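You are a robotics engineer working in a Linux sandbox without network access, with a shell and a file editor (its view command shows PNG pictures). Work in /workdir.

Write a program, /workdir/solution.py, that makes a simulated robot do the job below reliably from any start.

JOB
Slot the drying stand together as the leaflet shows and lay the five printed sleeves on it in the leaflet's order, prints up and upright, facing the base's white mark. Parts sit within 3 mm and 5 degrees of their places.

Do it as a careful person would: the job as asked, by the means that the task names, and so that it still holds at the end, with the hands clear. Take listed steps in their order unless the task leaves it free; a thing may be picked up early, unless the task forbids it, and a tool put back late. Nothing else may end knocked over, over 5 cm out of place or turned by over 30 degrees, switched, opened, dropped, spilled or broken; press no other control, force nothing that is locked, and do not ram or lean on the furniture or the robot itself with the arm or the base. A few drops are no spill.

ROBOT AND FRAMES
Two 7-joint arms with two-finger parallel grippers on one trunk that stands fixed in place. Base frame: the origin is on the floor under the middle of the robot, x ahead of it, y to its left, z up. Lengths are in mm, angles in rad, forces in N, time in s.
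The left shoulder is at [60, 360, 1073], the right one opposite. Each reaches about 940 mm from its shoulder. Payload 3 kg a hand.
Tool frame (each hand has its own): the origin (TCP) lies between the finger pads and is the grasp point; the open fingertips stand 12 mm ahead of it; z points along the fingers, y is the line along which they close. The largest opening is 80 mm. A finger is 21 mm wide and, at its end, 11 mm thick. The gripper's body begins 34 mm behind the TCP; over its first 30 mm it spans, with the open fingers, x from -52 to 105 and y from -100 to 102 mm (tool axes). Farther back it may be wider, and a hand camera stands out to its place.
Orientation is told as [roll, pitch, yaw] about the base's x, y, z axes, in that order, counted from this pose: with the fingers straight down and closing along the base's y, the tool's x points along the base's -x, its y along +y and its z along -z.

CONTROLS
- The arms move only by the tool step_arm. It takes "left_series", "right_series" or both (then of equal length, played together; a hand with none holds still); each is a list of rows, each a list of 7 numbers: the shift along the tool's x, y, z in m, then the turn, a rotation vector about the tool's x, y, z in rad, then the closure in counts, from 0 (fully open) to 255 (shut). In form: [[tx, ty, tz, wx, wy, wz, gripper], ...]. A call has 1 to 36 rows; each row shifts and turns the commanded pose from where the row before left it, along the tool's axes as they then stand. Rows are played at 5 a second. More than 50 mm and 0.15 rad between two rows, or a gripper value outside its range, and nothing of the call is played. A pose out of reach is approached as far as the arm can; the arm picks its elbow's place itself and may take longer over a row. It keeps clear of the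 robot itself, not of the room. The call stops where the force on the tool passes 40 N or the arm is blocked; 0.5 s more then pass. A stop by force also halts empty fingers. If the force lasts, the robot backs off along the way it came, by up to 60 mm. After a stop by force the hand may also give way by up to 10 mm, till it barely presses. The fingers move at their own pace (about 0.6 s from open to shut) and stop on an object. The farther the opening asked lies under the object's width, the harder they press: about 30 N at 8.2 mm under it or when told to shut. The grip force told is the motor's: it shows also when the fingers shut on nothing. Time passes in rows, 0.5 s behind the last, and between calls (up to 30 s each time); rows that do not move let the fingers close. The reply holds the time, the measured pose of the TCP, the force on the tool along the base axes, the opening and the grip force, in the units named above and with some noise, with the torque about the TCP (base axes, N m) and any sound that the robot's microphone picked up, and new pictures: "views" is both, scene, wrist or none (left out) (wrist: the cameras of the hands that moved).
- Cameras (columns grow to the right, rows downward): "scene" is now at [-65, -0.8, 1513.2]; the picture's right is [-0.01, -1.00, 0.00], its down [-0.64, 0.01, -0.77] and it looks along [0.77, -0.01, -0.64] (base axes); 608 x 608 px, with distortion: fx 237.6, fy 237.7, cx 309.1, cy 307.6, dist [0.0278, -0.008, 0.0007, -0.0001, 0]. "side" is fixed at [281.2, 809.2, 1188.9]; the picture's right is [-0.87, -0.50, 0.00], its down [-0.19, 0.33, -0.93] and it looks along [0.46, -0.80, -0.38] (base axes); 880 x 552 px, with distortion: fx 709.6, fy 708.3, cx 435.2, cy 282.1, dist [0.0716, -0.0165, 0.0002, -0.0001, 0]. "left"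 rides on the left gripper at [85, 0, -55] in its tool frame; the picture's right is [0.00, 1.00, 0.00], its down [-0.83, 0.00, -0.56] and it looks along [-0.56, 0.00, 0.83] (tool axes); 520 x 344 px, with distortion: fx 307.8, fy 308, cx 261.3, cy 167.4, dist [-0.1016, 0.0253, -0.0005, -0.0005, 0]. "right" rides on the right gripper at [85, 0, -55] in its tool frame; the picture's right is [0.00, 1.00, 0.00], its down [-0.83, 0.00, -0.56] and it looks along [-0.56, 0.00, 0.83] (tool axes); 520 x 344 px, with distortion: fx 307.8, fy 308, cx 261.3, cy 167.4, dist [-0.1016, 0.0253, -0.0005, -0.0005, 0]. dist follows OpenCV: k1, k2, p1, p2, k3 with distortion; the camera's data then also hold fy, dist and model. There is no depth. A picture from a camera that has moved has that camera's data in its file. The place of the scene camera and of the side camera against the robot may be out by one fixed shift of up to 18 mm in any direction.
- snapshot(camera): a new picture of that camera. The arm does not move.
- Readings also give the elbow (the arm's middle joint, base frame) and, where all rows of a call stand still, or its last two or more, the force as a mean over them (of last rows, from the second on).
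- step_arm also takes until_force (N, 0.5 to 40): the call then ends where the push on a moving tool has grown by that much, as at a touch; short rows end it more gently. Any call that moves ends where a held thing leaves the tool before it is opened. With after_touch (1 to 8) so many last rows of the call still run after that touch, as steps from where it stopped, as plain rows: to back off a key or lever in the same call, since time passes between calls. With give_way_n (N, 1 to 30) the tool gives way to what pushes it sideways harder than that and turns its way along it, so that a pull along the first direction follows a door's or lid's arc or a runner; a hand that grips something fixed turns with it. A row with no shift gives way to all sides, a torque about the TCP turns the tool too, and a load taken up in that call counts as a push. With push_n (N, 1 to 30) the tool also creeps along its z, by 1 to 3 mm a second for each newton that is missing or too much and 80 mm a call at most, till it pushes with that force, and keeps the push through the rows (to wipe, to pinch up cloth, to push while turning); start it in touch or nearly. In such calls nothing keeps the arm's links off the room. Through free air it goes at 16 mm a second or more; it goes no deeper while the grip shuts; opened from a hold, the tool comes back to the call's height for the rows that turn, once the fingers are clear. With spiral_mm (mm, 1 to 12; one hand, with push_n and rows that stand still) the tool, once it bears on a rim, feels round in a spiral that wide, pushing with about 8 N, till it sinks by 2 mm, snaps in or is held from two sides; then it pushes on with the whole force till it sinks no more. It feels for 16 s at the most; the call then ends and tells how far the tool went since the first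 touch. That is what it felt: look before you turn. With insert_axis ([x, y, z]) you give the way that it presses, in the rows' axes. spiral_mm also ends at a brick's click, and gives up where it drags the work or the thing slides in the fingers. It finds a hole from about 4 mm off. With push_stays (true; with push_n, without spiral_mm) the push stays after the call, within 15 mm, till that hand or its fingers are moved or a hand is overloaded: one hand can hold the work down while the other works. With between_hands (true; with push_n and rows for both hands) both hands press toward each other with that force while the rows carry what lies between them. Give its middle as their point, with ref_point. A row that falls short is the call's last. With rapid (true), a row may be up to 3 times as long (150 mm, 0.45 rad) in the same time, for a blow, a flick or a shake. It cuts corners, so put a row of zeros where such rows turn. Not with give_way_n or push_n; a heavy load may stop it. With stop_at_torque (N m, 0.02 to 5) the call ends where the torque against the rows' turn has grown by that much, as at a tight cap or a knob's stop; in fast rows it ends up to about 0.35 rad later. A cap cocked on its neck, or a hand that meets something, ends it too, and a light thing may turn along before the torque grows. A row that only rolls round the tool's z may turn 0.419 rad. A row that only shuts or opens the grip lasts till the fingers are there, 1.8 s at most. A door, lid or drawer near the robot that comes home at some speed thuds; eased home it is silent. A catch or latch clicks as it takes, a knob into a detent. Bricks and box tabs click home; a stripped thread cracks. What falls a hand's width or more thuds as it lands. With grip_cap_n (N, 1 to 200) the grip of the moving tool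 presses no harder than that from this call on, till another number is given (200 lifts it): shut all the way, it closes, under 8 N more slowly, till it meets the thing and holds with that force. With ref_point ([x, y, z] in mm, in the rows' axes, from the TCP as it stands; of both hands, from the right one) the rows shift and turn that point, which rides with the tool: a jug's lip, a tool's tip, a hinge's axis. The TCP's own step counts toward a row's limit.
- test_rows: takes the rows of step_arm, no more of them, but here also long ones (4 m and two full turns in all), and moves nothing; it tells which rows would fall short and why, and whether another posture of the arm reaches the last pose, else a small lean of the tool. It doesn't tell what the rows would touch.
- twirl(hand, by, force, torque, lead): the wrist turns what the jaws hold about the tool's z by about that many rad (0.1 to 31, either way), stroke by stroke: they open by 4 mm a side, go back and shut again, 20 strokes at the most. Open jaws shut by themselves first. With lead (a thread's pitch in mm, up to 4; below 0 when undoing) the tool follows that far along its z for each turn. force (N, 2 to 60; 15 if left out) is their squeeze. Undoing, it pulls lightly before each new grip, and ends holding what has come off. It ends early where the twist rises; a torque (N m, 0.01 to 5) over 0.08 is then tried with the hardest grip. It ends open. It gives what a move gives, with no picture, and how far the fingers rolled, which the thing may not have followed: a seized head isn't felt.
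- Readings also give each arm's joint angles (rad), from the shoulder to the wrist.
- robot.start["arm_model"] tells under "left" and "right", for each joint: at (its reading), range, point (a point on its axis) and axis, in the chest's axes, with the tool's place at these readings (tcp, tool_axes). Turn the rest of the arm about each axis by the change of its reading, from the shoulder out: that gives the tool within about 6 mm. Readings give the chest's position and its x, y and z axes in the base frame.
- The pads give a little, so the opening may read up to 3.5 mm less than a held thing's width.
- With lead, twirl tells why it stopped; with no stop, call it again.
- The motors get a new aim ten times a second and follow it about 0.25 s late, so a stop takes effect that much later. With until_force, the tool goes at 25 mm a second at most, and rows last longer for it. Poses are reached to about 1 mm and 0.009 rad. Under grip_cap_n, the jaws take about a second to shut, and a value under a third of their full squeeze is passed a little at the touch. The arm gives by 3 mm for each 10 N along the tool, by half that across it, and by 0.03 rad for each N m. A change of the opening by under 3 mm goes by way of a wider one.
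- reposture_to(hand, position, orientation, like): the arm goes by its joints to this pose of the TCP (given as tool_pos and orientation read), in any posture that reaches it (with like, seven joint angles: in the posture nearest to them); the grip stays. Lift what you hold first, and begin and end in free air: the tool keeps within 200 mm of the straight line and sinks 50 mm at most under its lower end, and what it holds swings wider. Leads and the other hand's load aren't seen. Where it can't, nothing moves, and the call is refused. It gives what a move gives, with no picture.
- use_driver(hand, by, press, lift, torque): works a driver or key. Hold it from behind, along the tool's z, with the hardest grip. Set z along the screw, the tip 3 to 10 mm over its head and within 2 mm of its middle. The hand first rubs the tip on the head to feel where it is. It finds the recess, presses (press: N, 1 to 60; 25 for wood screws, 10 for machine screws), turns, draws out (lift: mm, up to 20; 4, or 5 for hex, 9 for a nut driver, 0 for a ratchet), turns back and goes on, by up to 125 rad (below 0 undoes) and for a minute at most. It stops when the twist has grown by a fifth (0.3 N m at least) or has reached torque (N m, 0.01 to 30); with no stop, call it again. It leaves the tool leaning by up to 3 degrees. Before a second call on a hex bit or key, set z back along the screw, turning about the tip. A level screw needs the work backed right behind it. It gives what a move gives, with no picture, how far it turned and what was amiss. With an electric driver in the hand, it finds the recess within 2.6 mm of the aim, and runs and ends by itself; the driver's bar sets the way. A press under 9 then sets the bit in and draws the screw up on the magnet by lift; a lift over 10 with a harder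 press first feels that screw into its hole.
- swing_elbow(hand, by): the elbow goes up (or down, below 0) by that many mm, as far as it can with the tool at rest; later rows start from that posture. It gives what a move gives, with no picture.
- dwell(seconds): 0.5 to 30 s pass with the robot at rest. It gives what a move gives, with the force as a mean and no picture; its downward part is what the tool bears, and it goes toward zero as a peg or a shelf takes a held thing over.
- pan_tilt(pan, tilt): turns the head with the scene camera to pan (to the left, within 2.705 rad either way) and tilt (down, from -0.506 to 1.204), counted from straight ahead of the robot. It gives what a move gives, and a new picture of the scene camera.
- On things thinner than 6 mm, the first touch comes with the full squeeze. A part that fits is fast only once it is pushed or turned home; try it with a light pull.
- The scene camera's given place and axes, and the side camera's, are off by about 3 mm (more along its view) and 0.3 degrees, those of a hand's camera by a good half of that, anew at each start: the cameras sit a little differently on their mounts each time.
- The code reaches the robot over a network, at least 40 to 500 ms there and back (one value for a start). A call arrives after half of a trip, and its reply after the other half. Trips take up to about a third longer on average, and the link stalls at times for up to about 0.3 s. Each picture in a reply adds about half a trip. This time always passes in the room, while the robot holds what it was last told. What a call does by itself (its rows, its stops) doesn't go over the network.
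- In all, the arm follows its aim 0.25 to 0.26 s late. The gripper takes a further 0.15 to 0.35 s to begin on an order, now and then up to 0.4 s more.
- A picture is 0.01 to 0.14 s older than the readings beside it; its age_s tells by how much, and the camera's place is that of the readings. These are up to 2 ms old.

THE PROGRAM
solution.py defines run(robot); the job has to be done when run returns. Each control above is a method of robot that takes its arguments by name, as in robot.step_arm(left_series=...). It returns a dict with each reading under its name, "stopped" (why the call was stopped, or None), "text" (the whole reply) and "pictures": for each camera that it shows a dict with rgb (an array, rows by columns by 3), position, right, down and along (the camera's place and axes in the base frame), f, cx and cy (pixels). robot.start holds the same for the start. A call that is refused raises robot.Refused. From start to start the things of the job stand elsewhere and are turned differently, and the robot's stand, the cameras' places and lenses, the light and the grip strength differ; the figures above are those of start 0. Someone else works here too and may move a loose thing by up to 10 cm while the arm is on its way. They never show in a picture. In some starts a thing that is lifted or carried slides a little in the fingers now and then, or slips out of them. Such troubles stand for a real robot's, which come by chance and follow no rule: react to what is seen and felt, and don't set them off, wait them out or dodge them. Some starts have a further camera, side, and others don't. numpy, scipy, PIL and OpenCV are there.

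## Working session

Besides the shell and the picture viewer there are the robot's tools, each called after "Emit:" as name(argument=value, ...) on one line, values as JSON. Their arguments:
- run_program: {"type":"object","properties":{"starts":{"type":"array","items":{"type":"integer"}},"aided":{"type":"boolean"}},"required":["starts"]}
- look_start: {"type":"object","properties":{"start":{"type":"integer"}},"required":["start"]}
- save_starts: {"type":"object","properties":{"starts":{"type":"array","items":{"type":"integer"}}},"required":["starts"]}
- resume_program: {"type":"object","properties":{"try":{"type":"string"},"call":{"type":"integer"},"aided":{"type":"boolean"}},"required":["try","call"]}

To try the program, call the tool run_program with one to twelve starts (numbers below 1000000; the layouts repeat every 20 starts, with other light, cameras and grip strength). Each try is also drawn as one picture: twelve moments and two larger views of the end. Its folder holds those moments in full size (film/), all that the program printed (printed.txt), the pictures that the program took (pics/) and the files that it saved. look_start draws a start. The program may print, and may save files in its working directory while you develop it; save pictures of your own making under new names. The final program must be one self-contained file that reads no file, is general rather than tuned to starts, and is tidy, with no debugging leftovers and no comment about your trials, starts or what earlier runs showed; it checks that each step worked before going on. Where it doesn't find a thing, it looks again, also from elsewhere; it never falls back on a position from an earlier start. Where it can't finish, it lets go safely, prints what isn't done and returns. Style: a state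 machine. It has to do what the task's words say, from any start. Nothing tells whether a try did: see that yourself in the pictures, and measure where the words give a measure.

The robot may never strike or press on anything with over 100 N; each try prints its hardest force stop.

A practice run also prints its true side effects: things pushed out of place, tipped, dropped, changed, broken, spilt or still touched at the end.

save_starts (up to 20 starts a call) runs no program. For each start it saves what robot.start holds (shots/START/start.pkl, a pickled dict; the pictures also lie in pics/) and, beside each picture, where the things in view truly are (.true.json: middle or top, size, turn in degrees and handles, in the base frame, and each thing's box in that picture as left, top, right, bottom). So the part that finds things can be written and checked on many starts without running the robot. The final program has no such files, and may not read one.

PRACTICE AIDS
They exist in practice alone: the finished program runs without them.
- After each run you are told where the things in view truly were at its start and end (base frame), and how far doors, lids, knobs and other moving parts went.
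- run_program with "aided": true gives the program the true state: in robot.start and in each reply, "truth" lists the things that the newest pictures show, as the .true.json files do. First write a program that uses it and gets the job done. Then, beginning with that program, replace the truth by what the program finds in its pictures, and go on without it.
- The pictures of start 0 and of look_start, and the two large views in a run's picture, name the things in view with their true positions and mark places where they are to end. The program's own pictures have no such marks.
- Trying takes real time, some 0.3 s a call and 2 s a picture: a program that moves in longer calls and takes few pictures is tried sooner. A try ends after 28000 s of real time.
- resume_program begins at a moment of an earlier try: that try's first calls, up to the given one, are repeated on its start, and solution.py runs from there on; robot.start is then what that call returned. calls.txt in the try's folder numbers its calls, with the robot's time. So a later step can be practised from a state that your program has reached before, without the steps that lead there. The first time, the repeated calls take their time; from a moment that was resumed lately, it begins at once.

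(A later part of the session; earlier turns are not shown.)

View /workdir/dev/m.png

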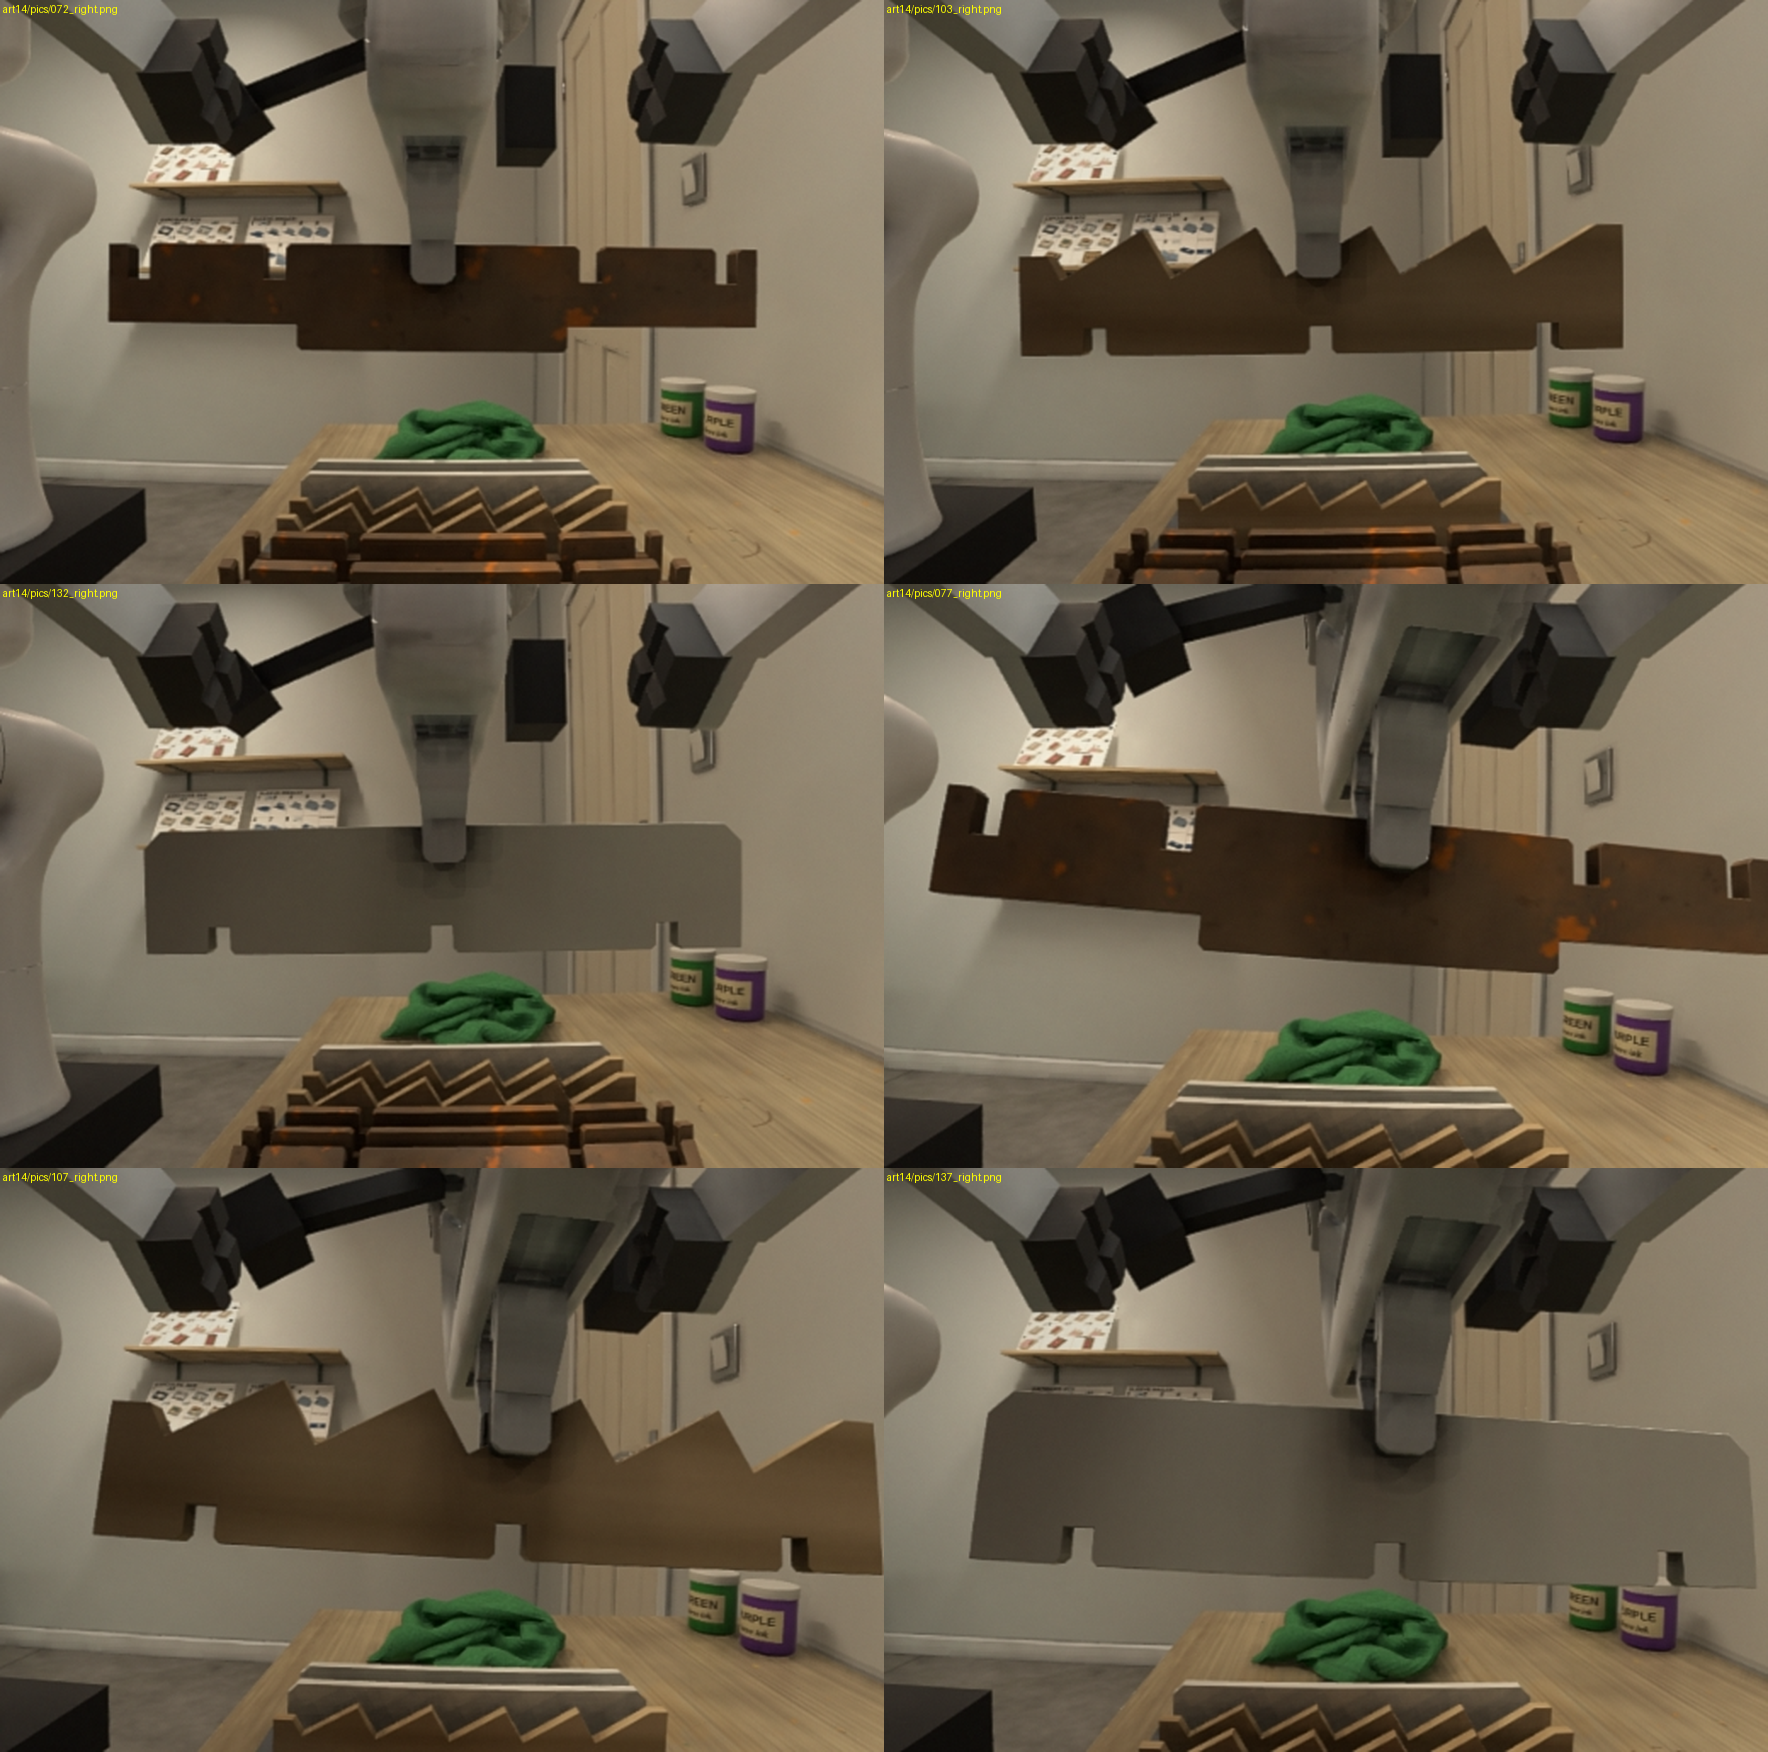

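View /workdir/dev/m2.png

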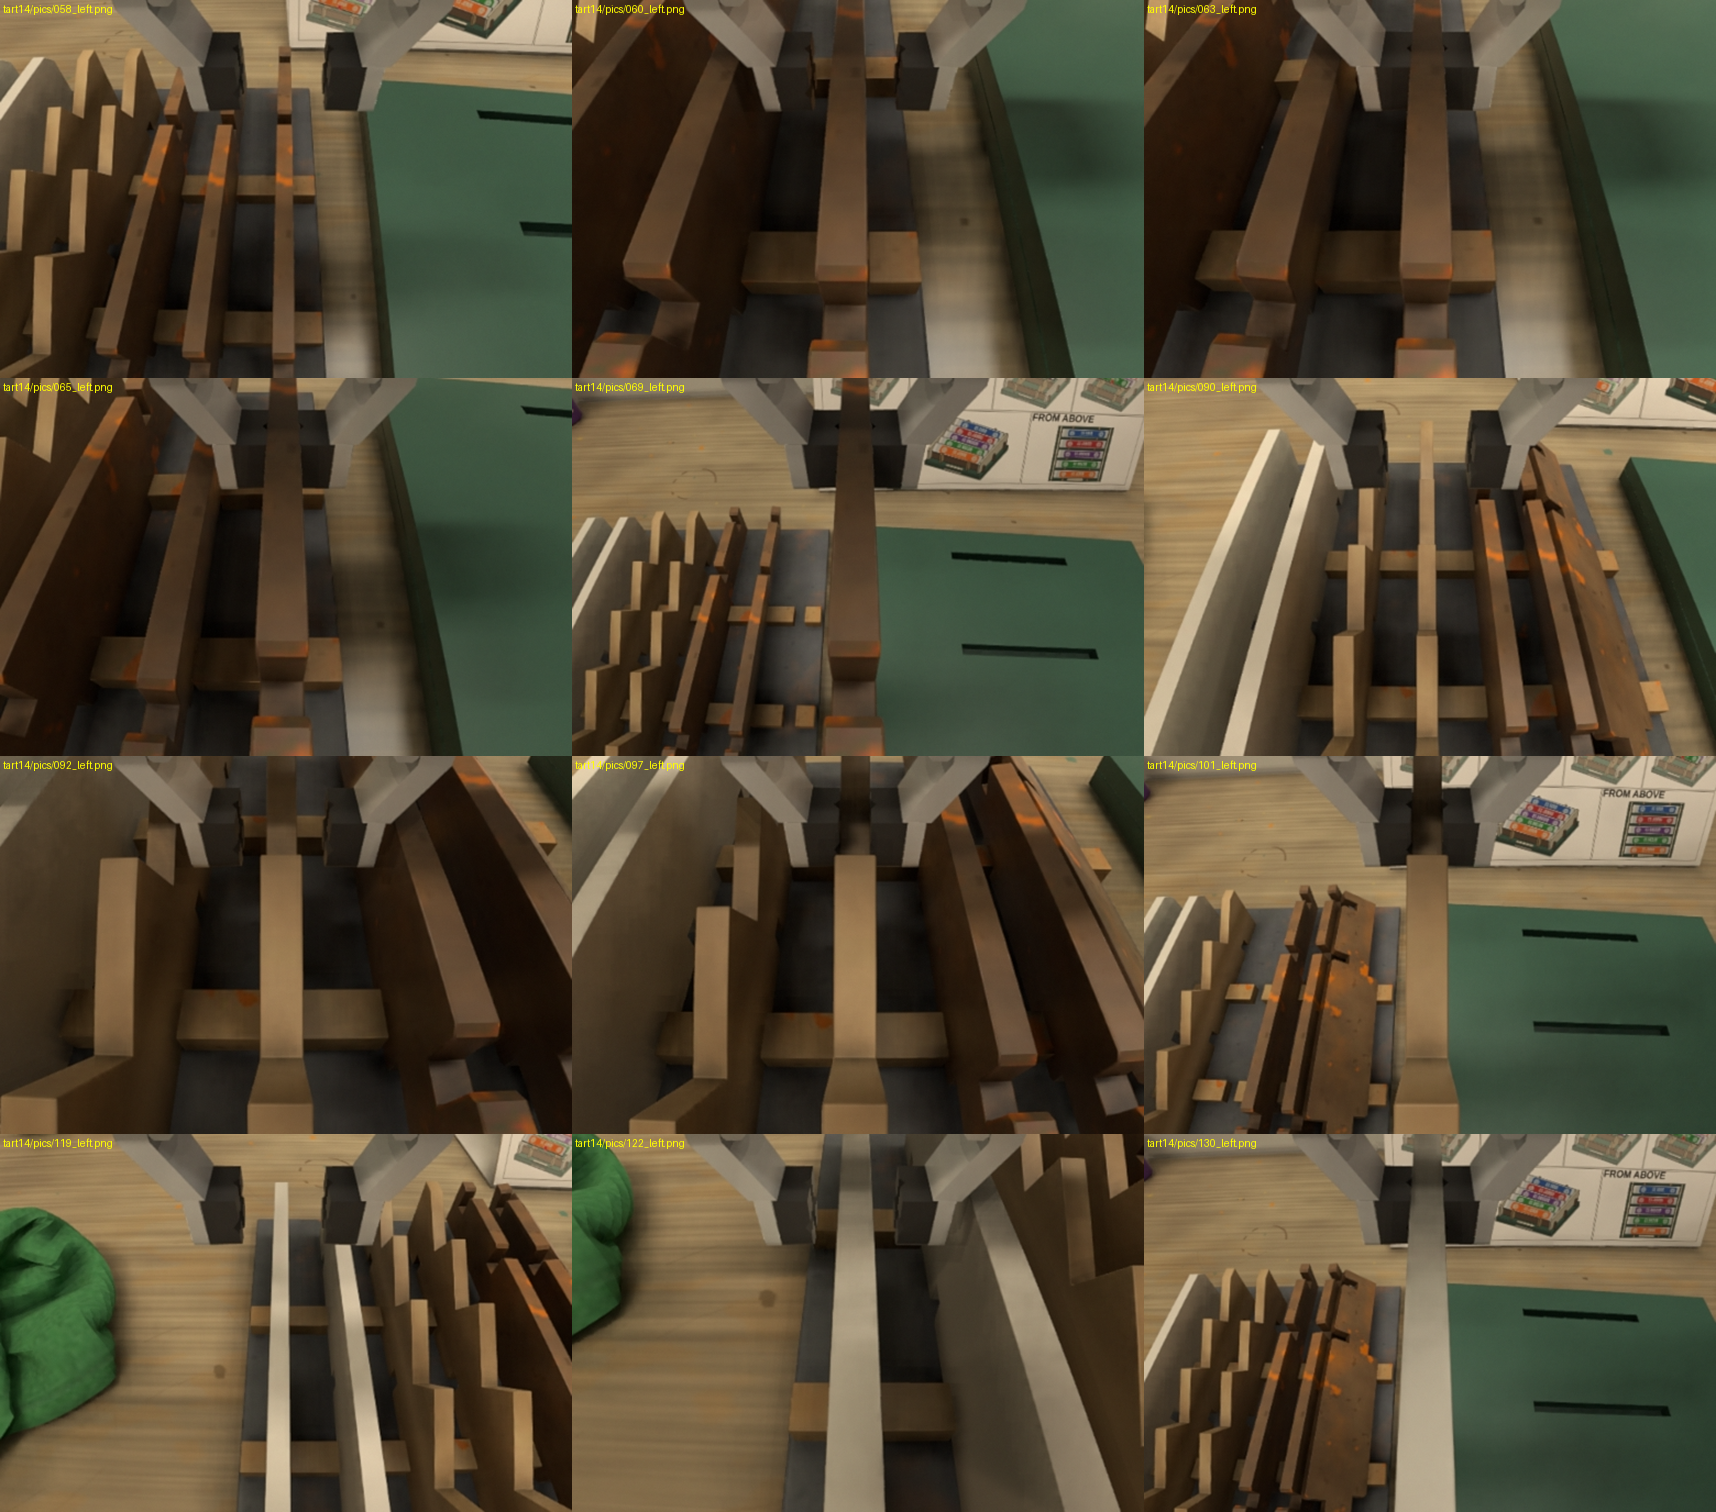

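```bash
cd /workdir; cat > dev/cam.py <<'E'
import numpy as np, cv2, json
from PIL import Image
np.set_printoptions(suppress=True,linewidth=200,precision=3)
def load(path):
    path=path.replace('.png','').replace('.json','')
    d=json.load(open(path+'.json')); 
    for k in ('position','right','down','along','dist'): d[k]=np.array(d[k],float)
    d['rgb']=np.array(Image.open(path+'.png').convert('RGB')); return d
def project(d,P):
    q=(np.asarray(P,float)-d['position'])@np.array([d['right'],d['down'],d['along']]).T
    x=q[...,0]/q[...,2];y=q[...,1]/q[...,2];r2=x*x+y*y;k1,k2,p1,p2,k3=d['dist']
    s=1+r2*(k1+r2*(k2+r2*k3))
    return np.stack([d['f']*(x*s+2*p1*x*y+p2*(r2+2*x*x))+d['cx'],d['fy']*(y*s+p1*(r2+2*y*y)+2*p2*x*y)+d['cy']],-1)
def ortho(d,o,u,v,ur,vr,res):
    a=np.arange(ur[0],ur[1],res);b=np.arange(vr[0],vr[1],res)
    P=np.array(o,float)+a[None,:,None]*np.array(u,float)+b[:,None,None]*np.array(v,float)
    m=project(d,P).astype(np.float32)
    return cv2.remap(d['rgb'],m[...,0],m[...,1],cv2.INTER_CUBIC)
def grid(im,ur,vr,res,step=10):
    im=im.copy(); o=im.copy()
    for a in range(int(np.ceil(ur[0]/step))*step,int(ur[1]),step):
        x=int(round((a-ur[0])/res)); cv2.line(o,(x,0),(x,im.shape[0]),(0,255,255),1); cv2.putText(im,str(a),(x+1,10),0,0.33,(255,255,0)); cv2.putText(o,str(a),(x+1,10),0,0.33,(255,255,0))
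    for a in range(int(np.ceil(vr[0]/step))*step,int(vr[1]),step):
        y=int(round((a-vr[0])/res)); cv2.line(o,(0,y),(im.shape[1],y),(0,255,255),1); cv2.putText(im,str(a),(1,y-1),0,0.33,(255,255,0)); cv2.putText(o,str(a),(1,y-1),0,0.33,(255,255,0))
    return cv2.addWeighted(im,.75,o,.25,0)
E
cat > /tmp/b.py <<'E'
import sys; sys.path.insert(0,'dev')
from cam import *
out=[]
for n,tcp in (('072',[498.8,149.8,980.6]),('103',[500.2,149.1,980.4]),('132',[500.2,149.5,980.2])):
    d=load(f'runs/006_start14/pics/{n}_right'); print({k:v for k,v in d.items() if k!='rgb'})
    ur=(-155,155);vr=(-20,58)
    im=ortho(d,np.array(tcp)-[0,4.5,0],[1,0,0],[0,0,-1],ur,vr,1/6)
    im=(255*(im/255.)**0.7).astype(np.uint8)
    out.append(grid(im,ur,vr,1/6))
Image.fromarray(np.vstack(out)).save('dev/m.png')
E
python3 /tmp/b.py
```

```text
{'position': array([499.4, -84.9, 964.2]), 'right': array([-1.   ,  0.001, -0.001]), 'down': array([-0.001,  0.001,  1.   ]), 'along': array([ 0.001,  1.   , -0.001]), 'f': 307.8, 'cx': 261.3, 'cy': 167.4, 'fy': 308.0, 'dist': array([-0.102,  0.025, -0.001, -0.001,  0.   ]), 'model': 'radial', 'age_s': 0.08}
{'position': array([501.5, -81.8, 964.6]), 'right': array([-1.   , -0.004,  0.017]), 'down': array([0.017, 0.013, 1.   ]), 'along': array([-0.004,  1.   , -0.013]), 'f': 307.8, 'cx': 261.3, 'cy': 167.4, 'fy': 308.0, 'dist': array([-0.102,  0.025, -0.001, -0.001,  0.   ]), 'model': 'radial', 'age_s': 0.088}
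{'position': array([499.1, -84.4, 967.3]), 'right': array([-1.   , -0.013,  0.016]), 'down': array([0.016, 0.027, 1.   ]), 'along': array([-0.014,  1.   , -0.027]), 'f': 307.8, 'cx': 261.3, 'cy': 167.4, 'fy': 308.0, 'dist': array([-0.102,  0.025, -0.001, -0.001,  0.   ]), 'model': 'radial', 'age_s': 0.09}
```

View /workdir/dev/m.png

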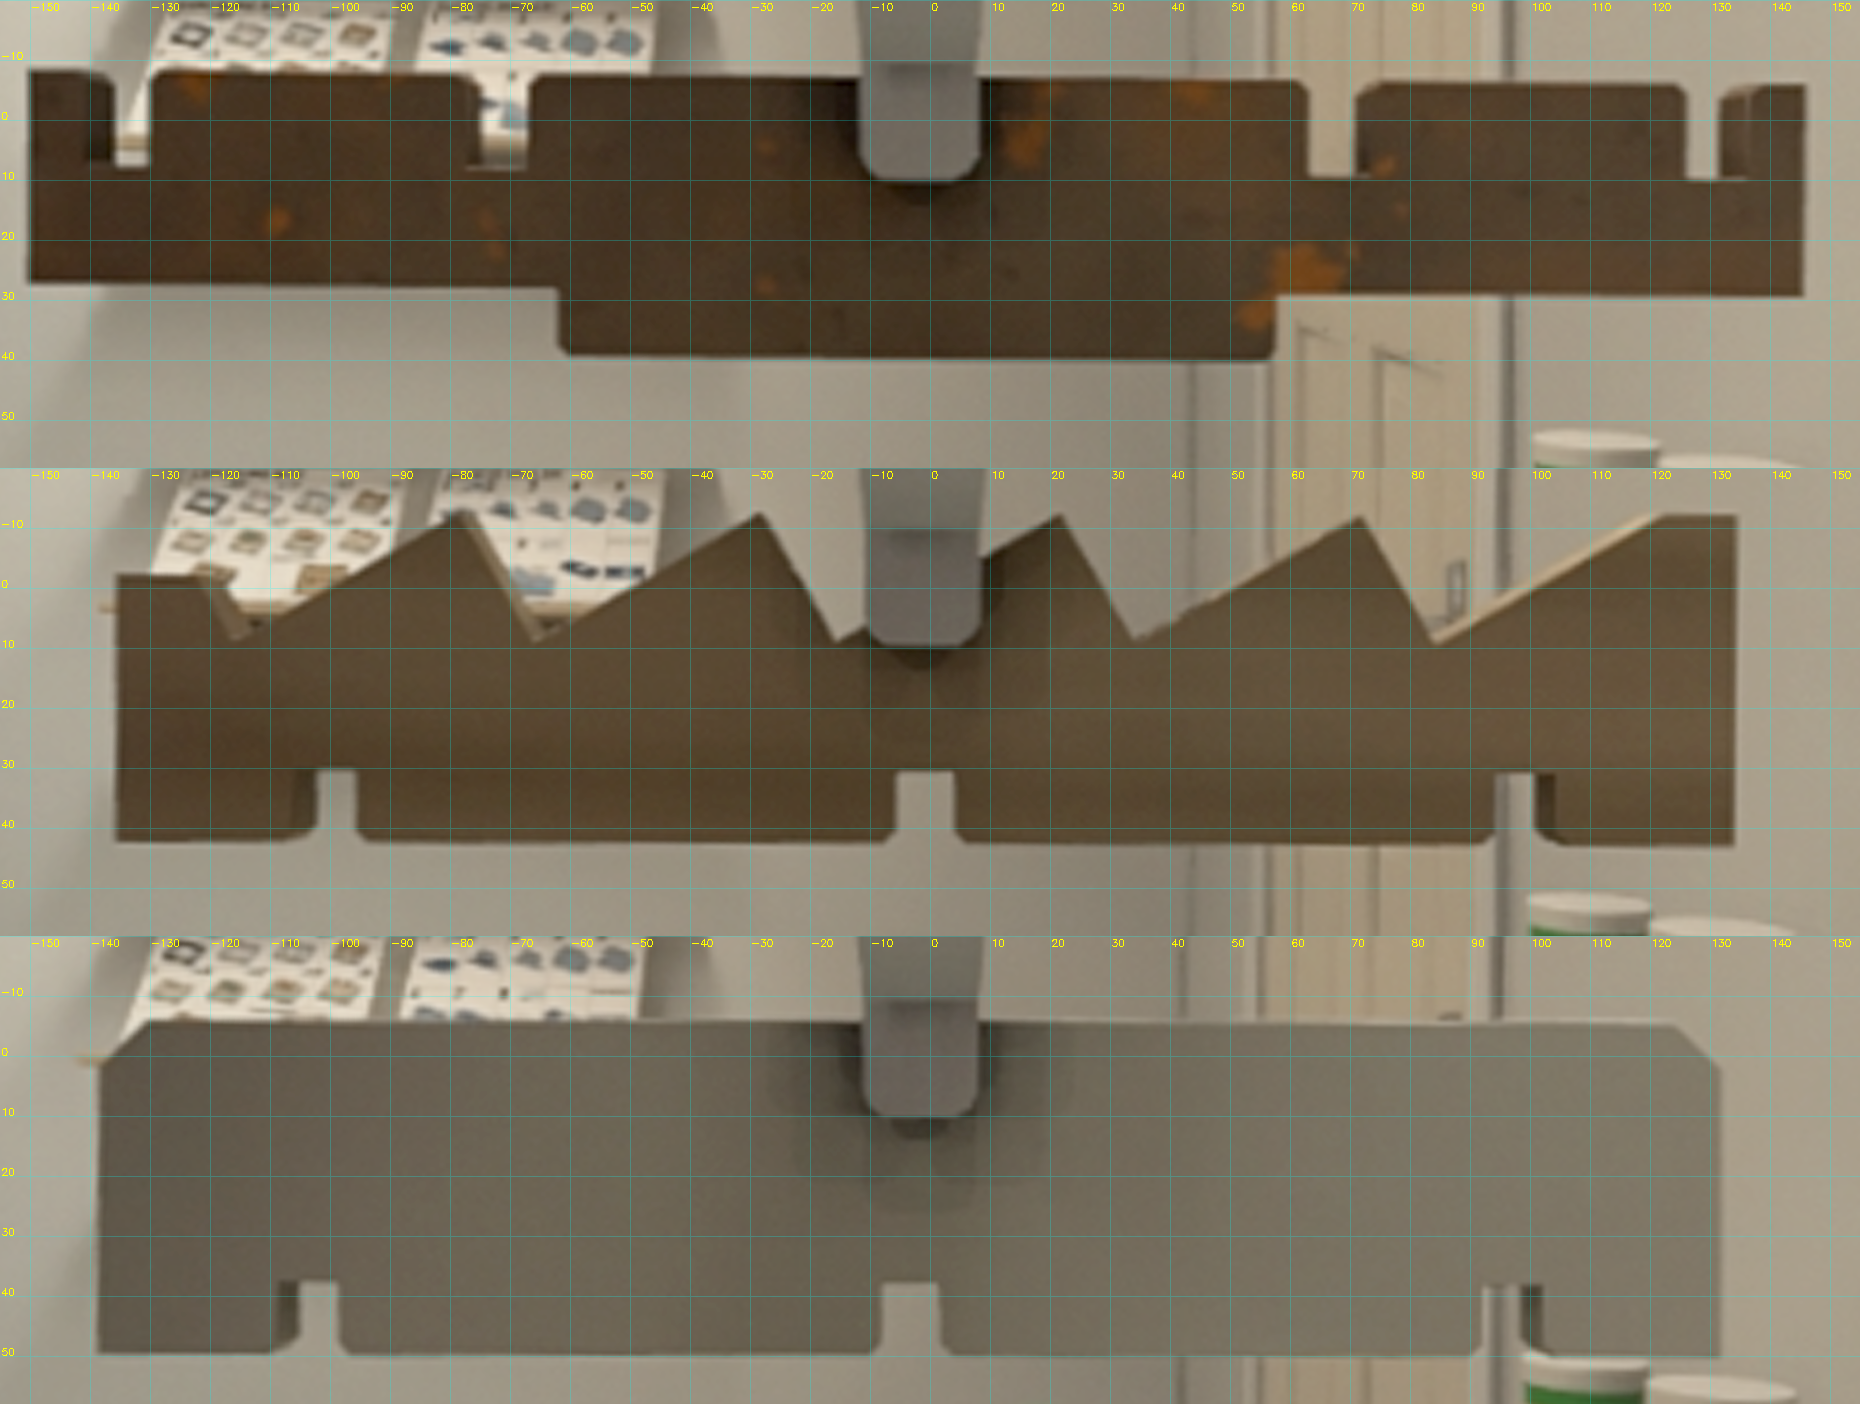

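```bash
cd /workdir; cat > /tmp/b.py <<'E'
import sys; sys.path.insert(0,'dev')
from cam import *
def ax(deg): a=np.radians(deg); return [np.cos(a),np.sin(a),0],[np.sin(a),-np.cos(a),0]
out=[]
d=load('runs/004_start14/pics/024_left'); print({k:v for k,v in d.items() if k!='rgb'})
u,v=ax(-92.8); ur=(-155,155); vr=(85,145)
g=lambda im:(255*(im/255.)**0.6).astype(np.uint8)
out.append(grid(g(ortho(d,[517,-2,766],u,v,ur,vr,1/6)),ur,vr,1/6))
d=load('runs/004_start14/pics/026_left'); vr=(-15,15)
out.append(grid(g(ortho(d,[517,-2,766],u,v,ur,vr,1/6)),ur,vr,1/6))
d=load('runs/004_start14/pics/041_right'); vr=(-30,105); u,v=ax(-92.7)
out.append(grid(g(ortho(d,[431,-333,761],u,v,ur,vr,1/6)),ur,vr,1/6))
Image.fromarray(np.vstack(out)).save('dev/m.png')
import pickle
from scipy.spatial.transform import Rotation as Rot
for s in range(0,20,2):
    st=pickle.load(open(f'shots/{s}/start.pkl','rb'))
    for h in ('left','right'):
        p=st['pictures'][h]; R=Rot.from_euler('xyz',st[h+'_orientation']).as_matrix()@np.diag([-1,1,-1])
        print(s,h,R.T@(p['position']-st[h+'_tool_pos']),R.T@p['along'],p['f'],p['cx'],p['cy'],p['dist'][:2],p['rgb'].shape, st['pictures']['scene']['f'])
E
python3 /tmp/b.py
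```

```text
{'position': array([330. ,  -1.9, 902.9]), 'right': array([-0.007,  1.   ,  0.003]), 'down': array([0.828, 0.004, 0.561]), 'along': array([ 0.561,  0.006, -0.828]), 'f': 307.8, 'cx': 261.3, 'cy': 167.4, 'fy': 308.0, 'dist': array([-0.102,  0.025, -0.001, -0.001,  0.   ]), 'model': 'radial', 'age_s': 0.099}
0 left [ 85.4   1.3 -54.8] [-0.563 -0.     0.827] 307.8 261.3 167.4 [-0.102  0.025] (344, 520, 3) 237.6
0 right [ 85.2  -0.4 -54.9] [-0.564  0.     0.826] 307.8 261.3 167.4 [-0.102  0.025] (344, 520, 3) 237.6
2 left [ 83.901   0.916 -54.7  ] [-0.562  0.001  0.827] 307.8 261.3 167.4 [-0.102  0.025] (344, 520, 3) 252.2
2 right [ 85.6  -0.2 -54.9] [-0.563  0.     0.827] 307.8 261.3 167.4 [-0.102  0.025] (344, 520, 3) 252.2
4 left [ 85.3   1.  -55.1] [-0.562 -0.     0.827] 307.8 261.3 167.4 [-0.102  0.025] (344, 520, 3) 275.7
4 right [ 84.9  -0.1 -54.8] [-0.562 -0.001  0.827] 307.8 261.3 167.4 [-0.102  0.025] (344, 520, 3) 275.7
6 left [ 84.3   1.3 -54.8] [-0.561 -0.001  0.828] 307.8 261.3 167.4 [-0.102  0.025] (344, 520, 3) 290.7
6 right [ 85.1    0.17 -54.9 ] [-0.561 -0.002  0.828] 307.8 261.3 167.4 [-0.102  0.025] (344, 520, 3) 290.7
8 left [ 86.2  -0.9 -55. ] [-0.562  0.     0.827] 307.8 261.3 167.4 [-0.102  0.025] (344, 520, 3) 307.7
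8 right [ 84.7   0.  -55.2] [-0.562  0.     0.827] 307.8 261.3 167.4 [-0.102  0.025] (344, 520, 3) 307.7
10 left [ 84.4   0.7 -55. ] [-0.561  0.002  0.828] 307.8 261.3 167.4 [-0.102  0.025] (344, 520, 3) 251.6
10 right [ 85.3   0.2 -55. ] [-0.561  0.002  0.828] 307.8 261.3 167.4 [-0.102  0.025] (344, 520, 3) 251.6
12 left [ 83.398   1.267 -54.9  ] [-0.563  0.     0.827] 307.8 261.3 167.4 [-0.102  0.025] (344, 520, 3) 257.7
12 right [ 85.5  -0.2 -54.9] [-0.563  0.001  0.827] 307.8 261.3 167.4 [-0.102  0.025] (344, 520, 3) 257.7
14 left [ 84.3   0.5 -54.9] [-0.562  0.     0.827] 307.8 261.3 167.4 [-0.102  0.025] (344, 520, 3) 310.5
14 right [ 85.4   0.  -55.1] [-0.562  0.     0.827] 307.8 261.3 167.4 [-0.102  0.025] (344, 520, 3) 310.5
16 left [ 85.9   1.  -55. ] [-0.564  0.002  0.826] 307.8 261.3 167.4 [-0.102  0.025] (344, 520, 3) 249.9
16 right [ 85.5    -0.129 -54.8  ] [-0.563  0.001  0.826] 307.8 261.3 167.4 [-0.102  0.025] (344, 520, 3) 249.9
18 left [ 84.2   1.5 -54.9] [-0.562  0.001  0.827] 307.8 261.3 167.4 [-0.102  0.025] (344, 520, 3) 246.7
18 right [ 85.6  -0.2 -54.9] [-0.562  0.001  0.827] 307.8 261.3 167.4 [-0.102  0.025] (344, 520, 3) 246.7
```

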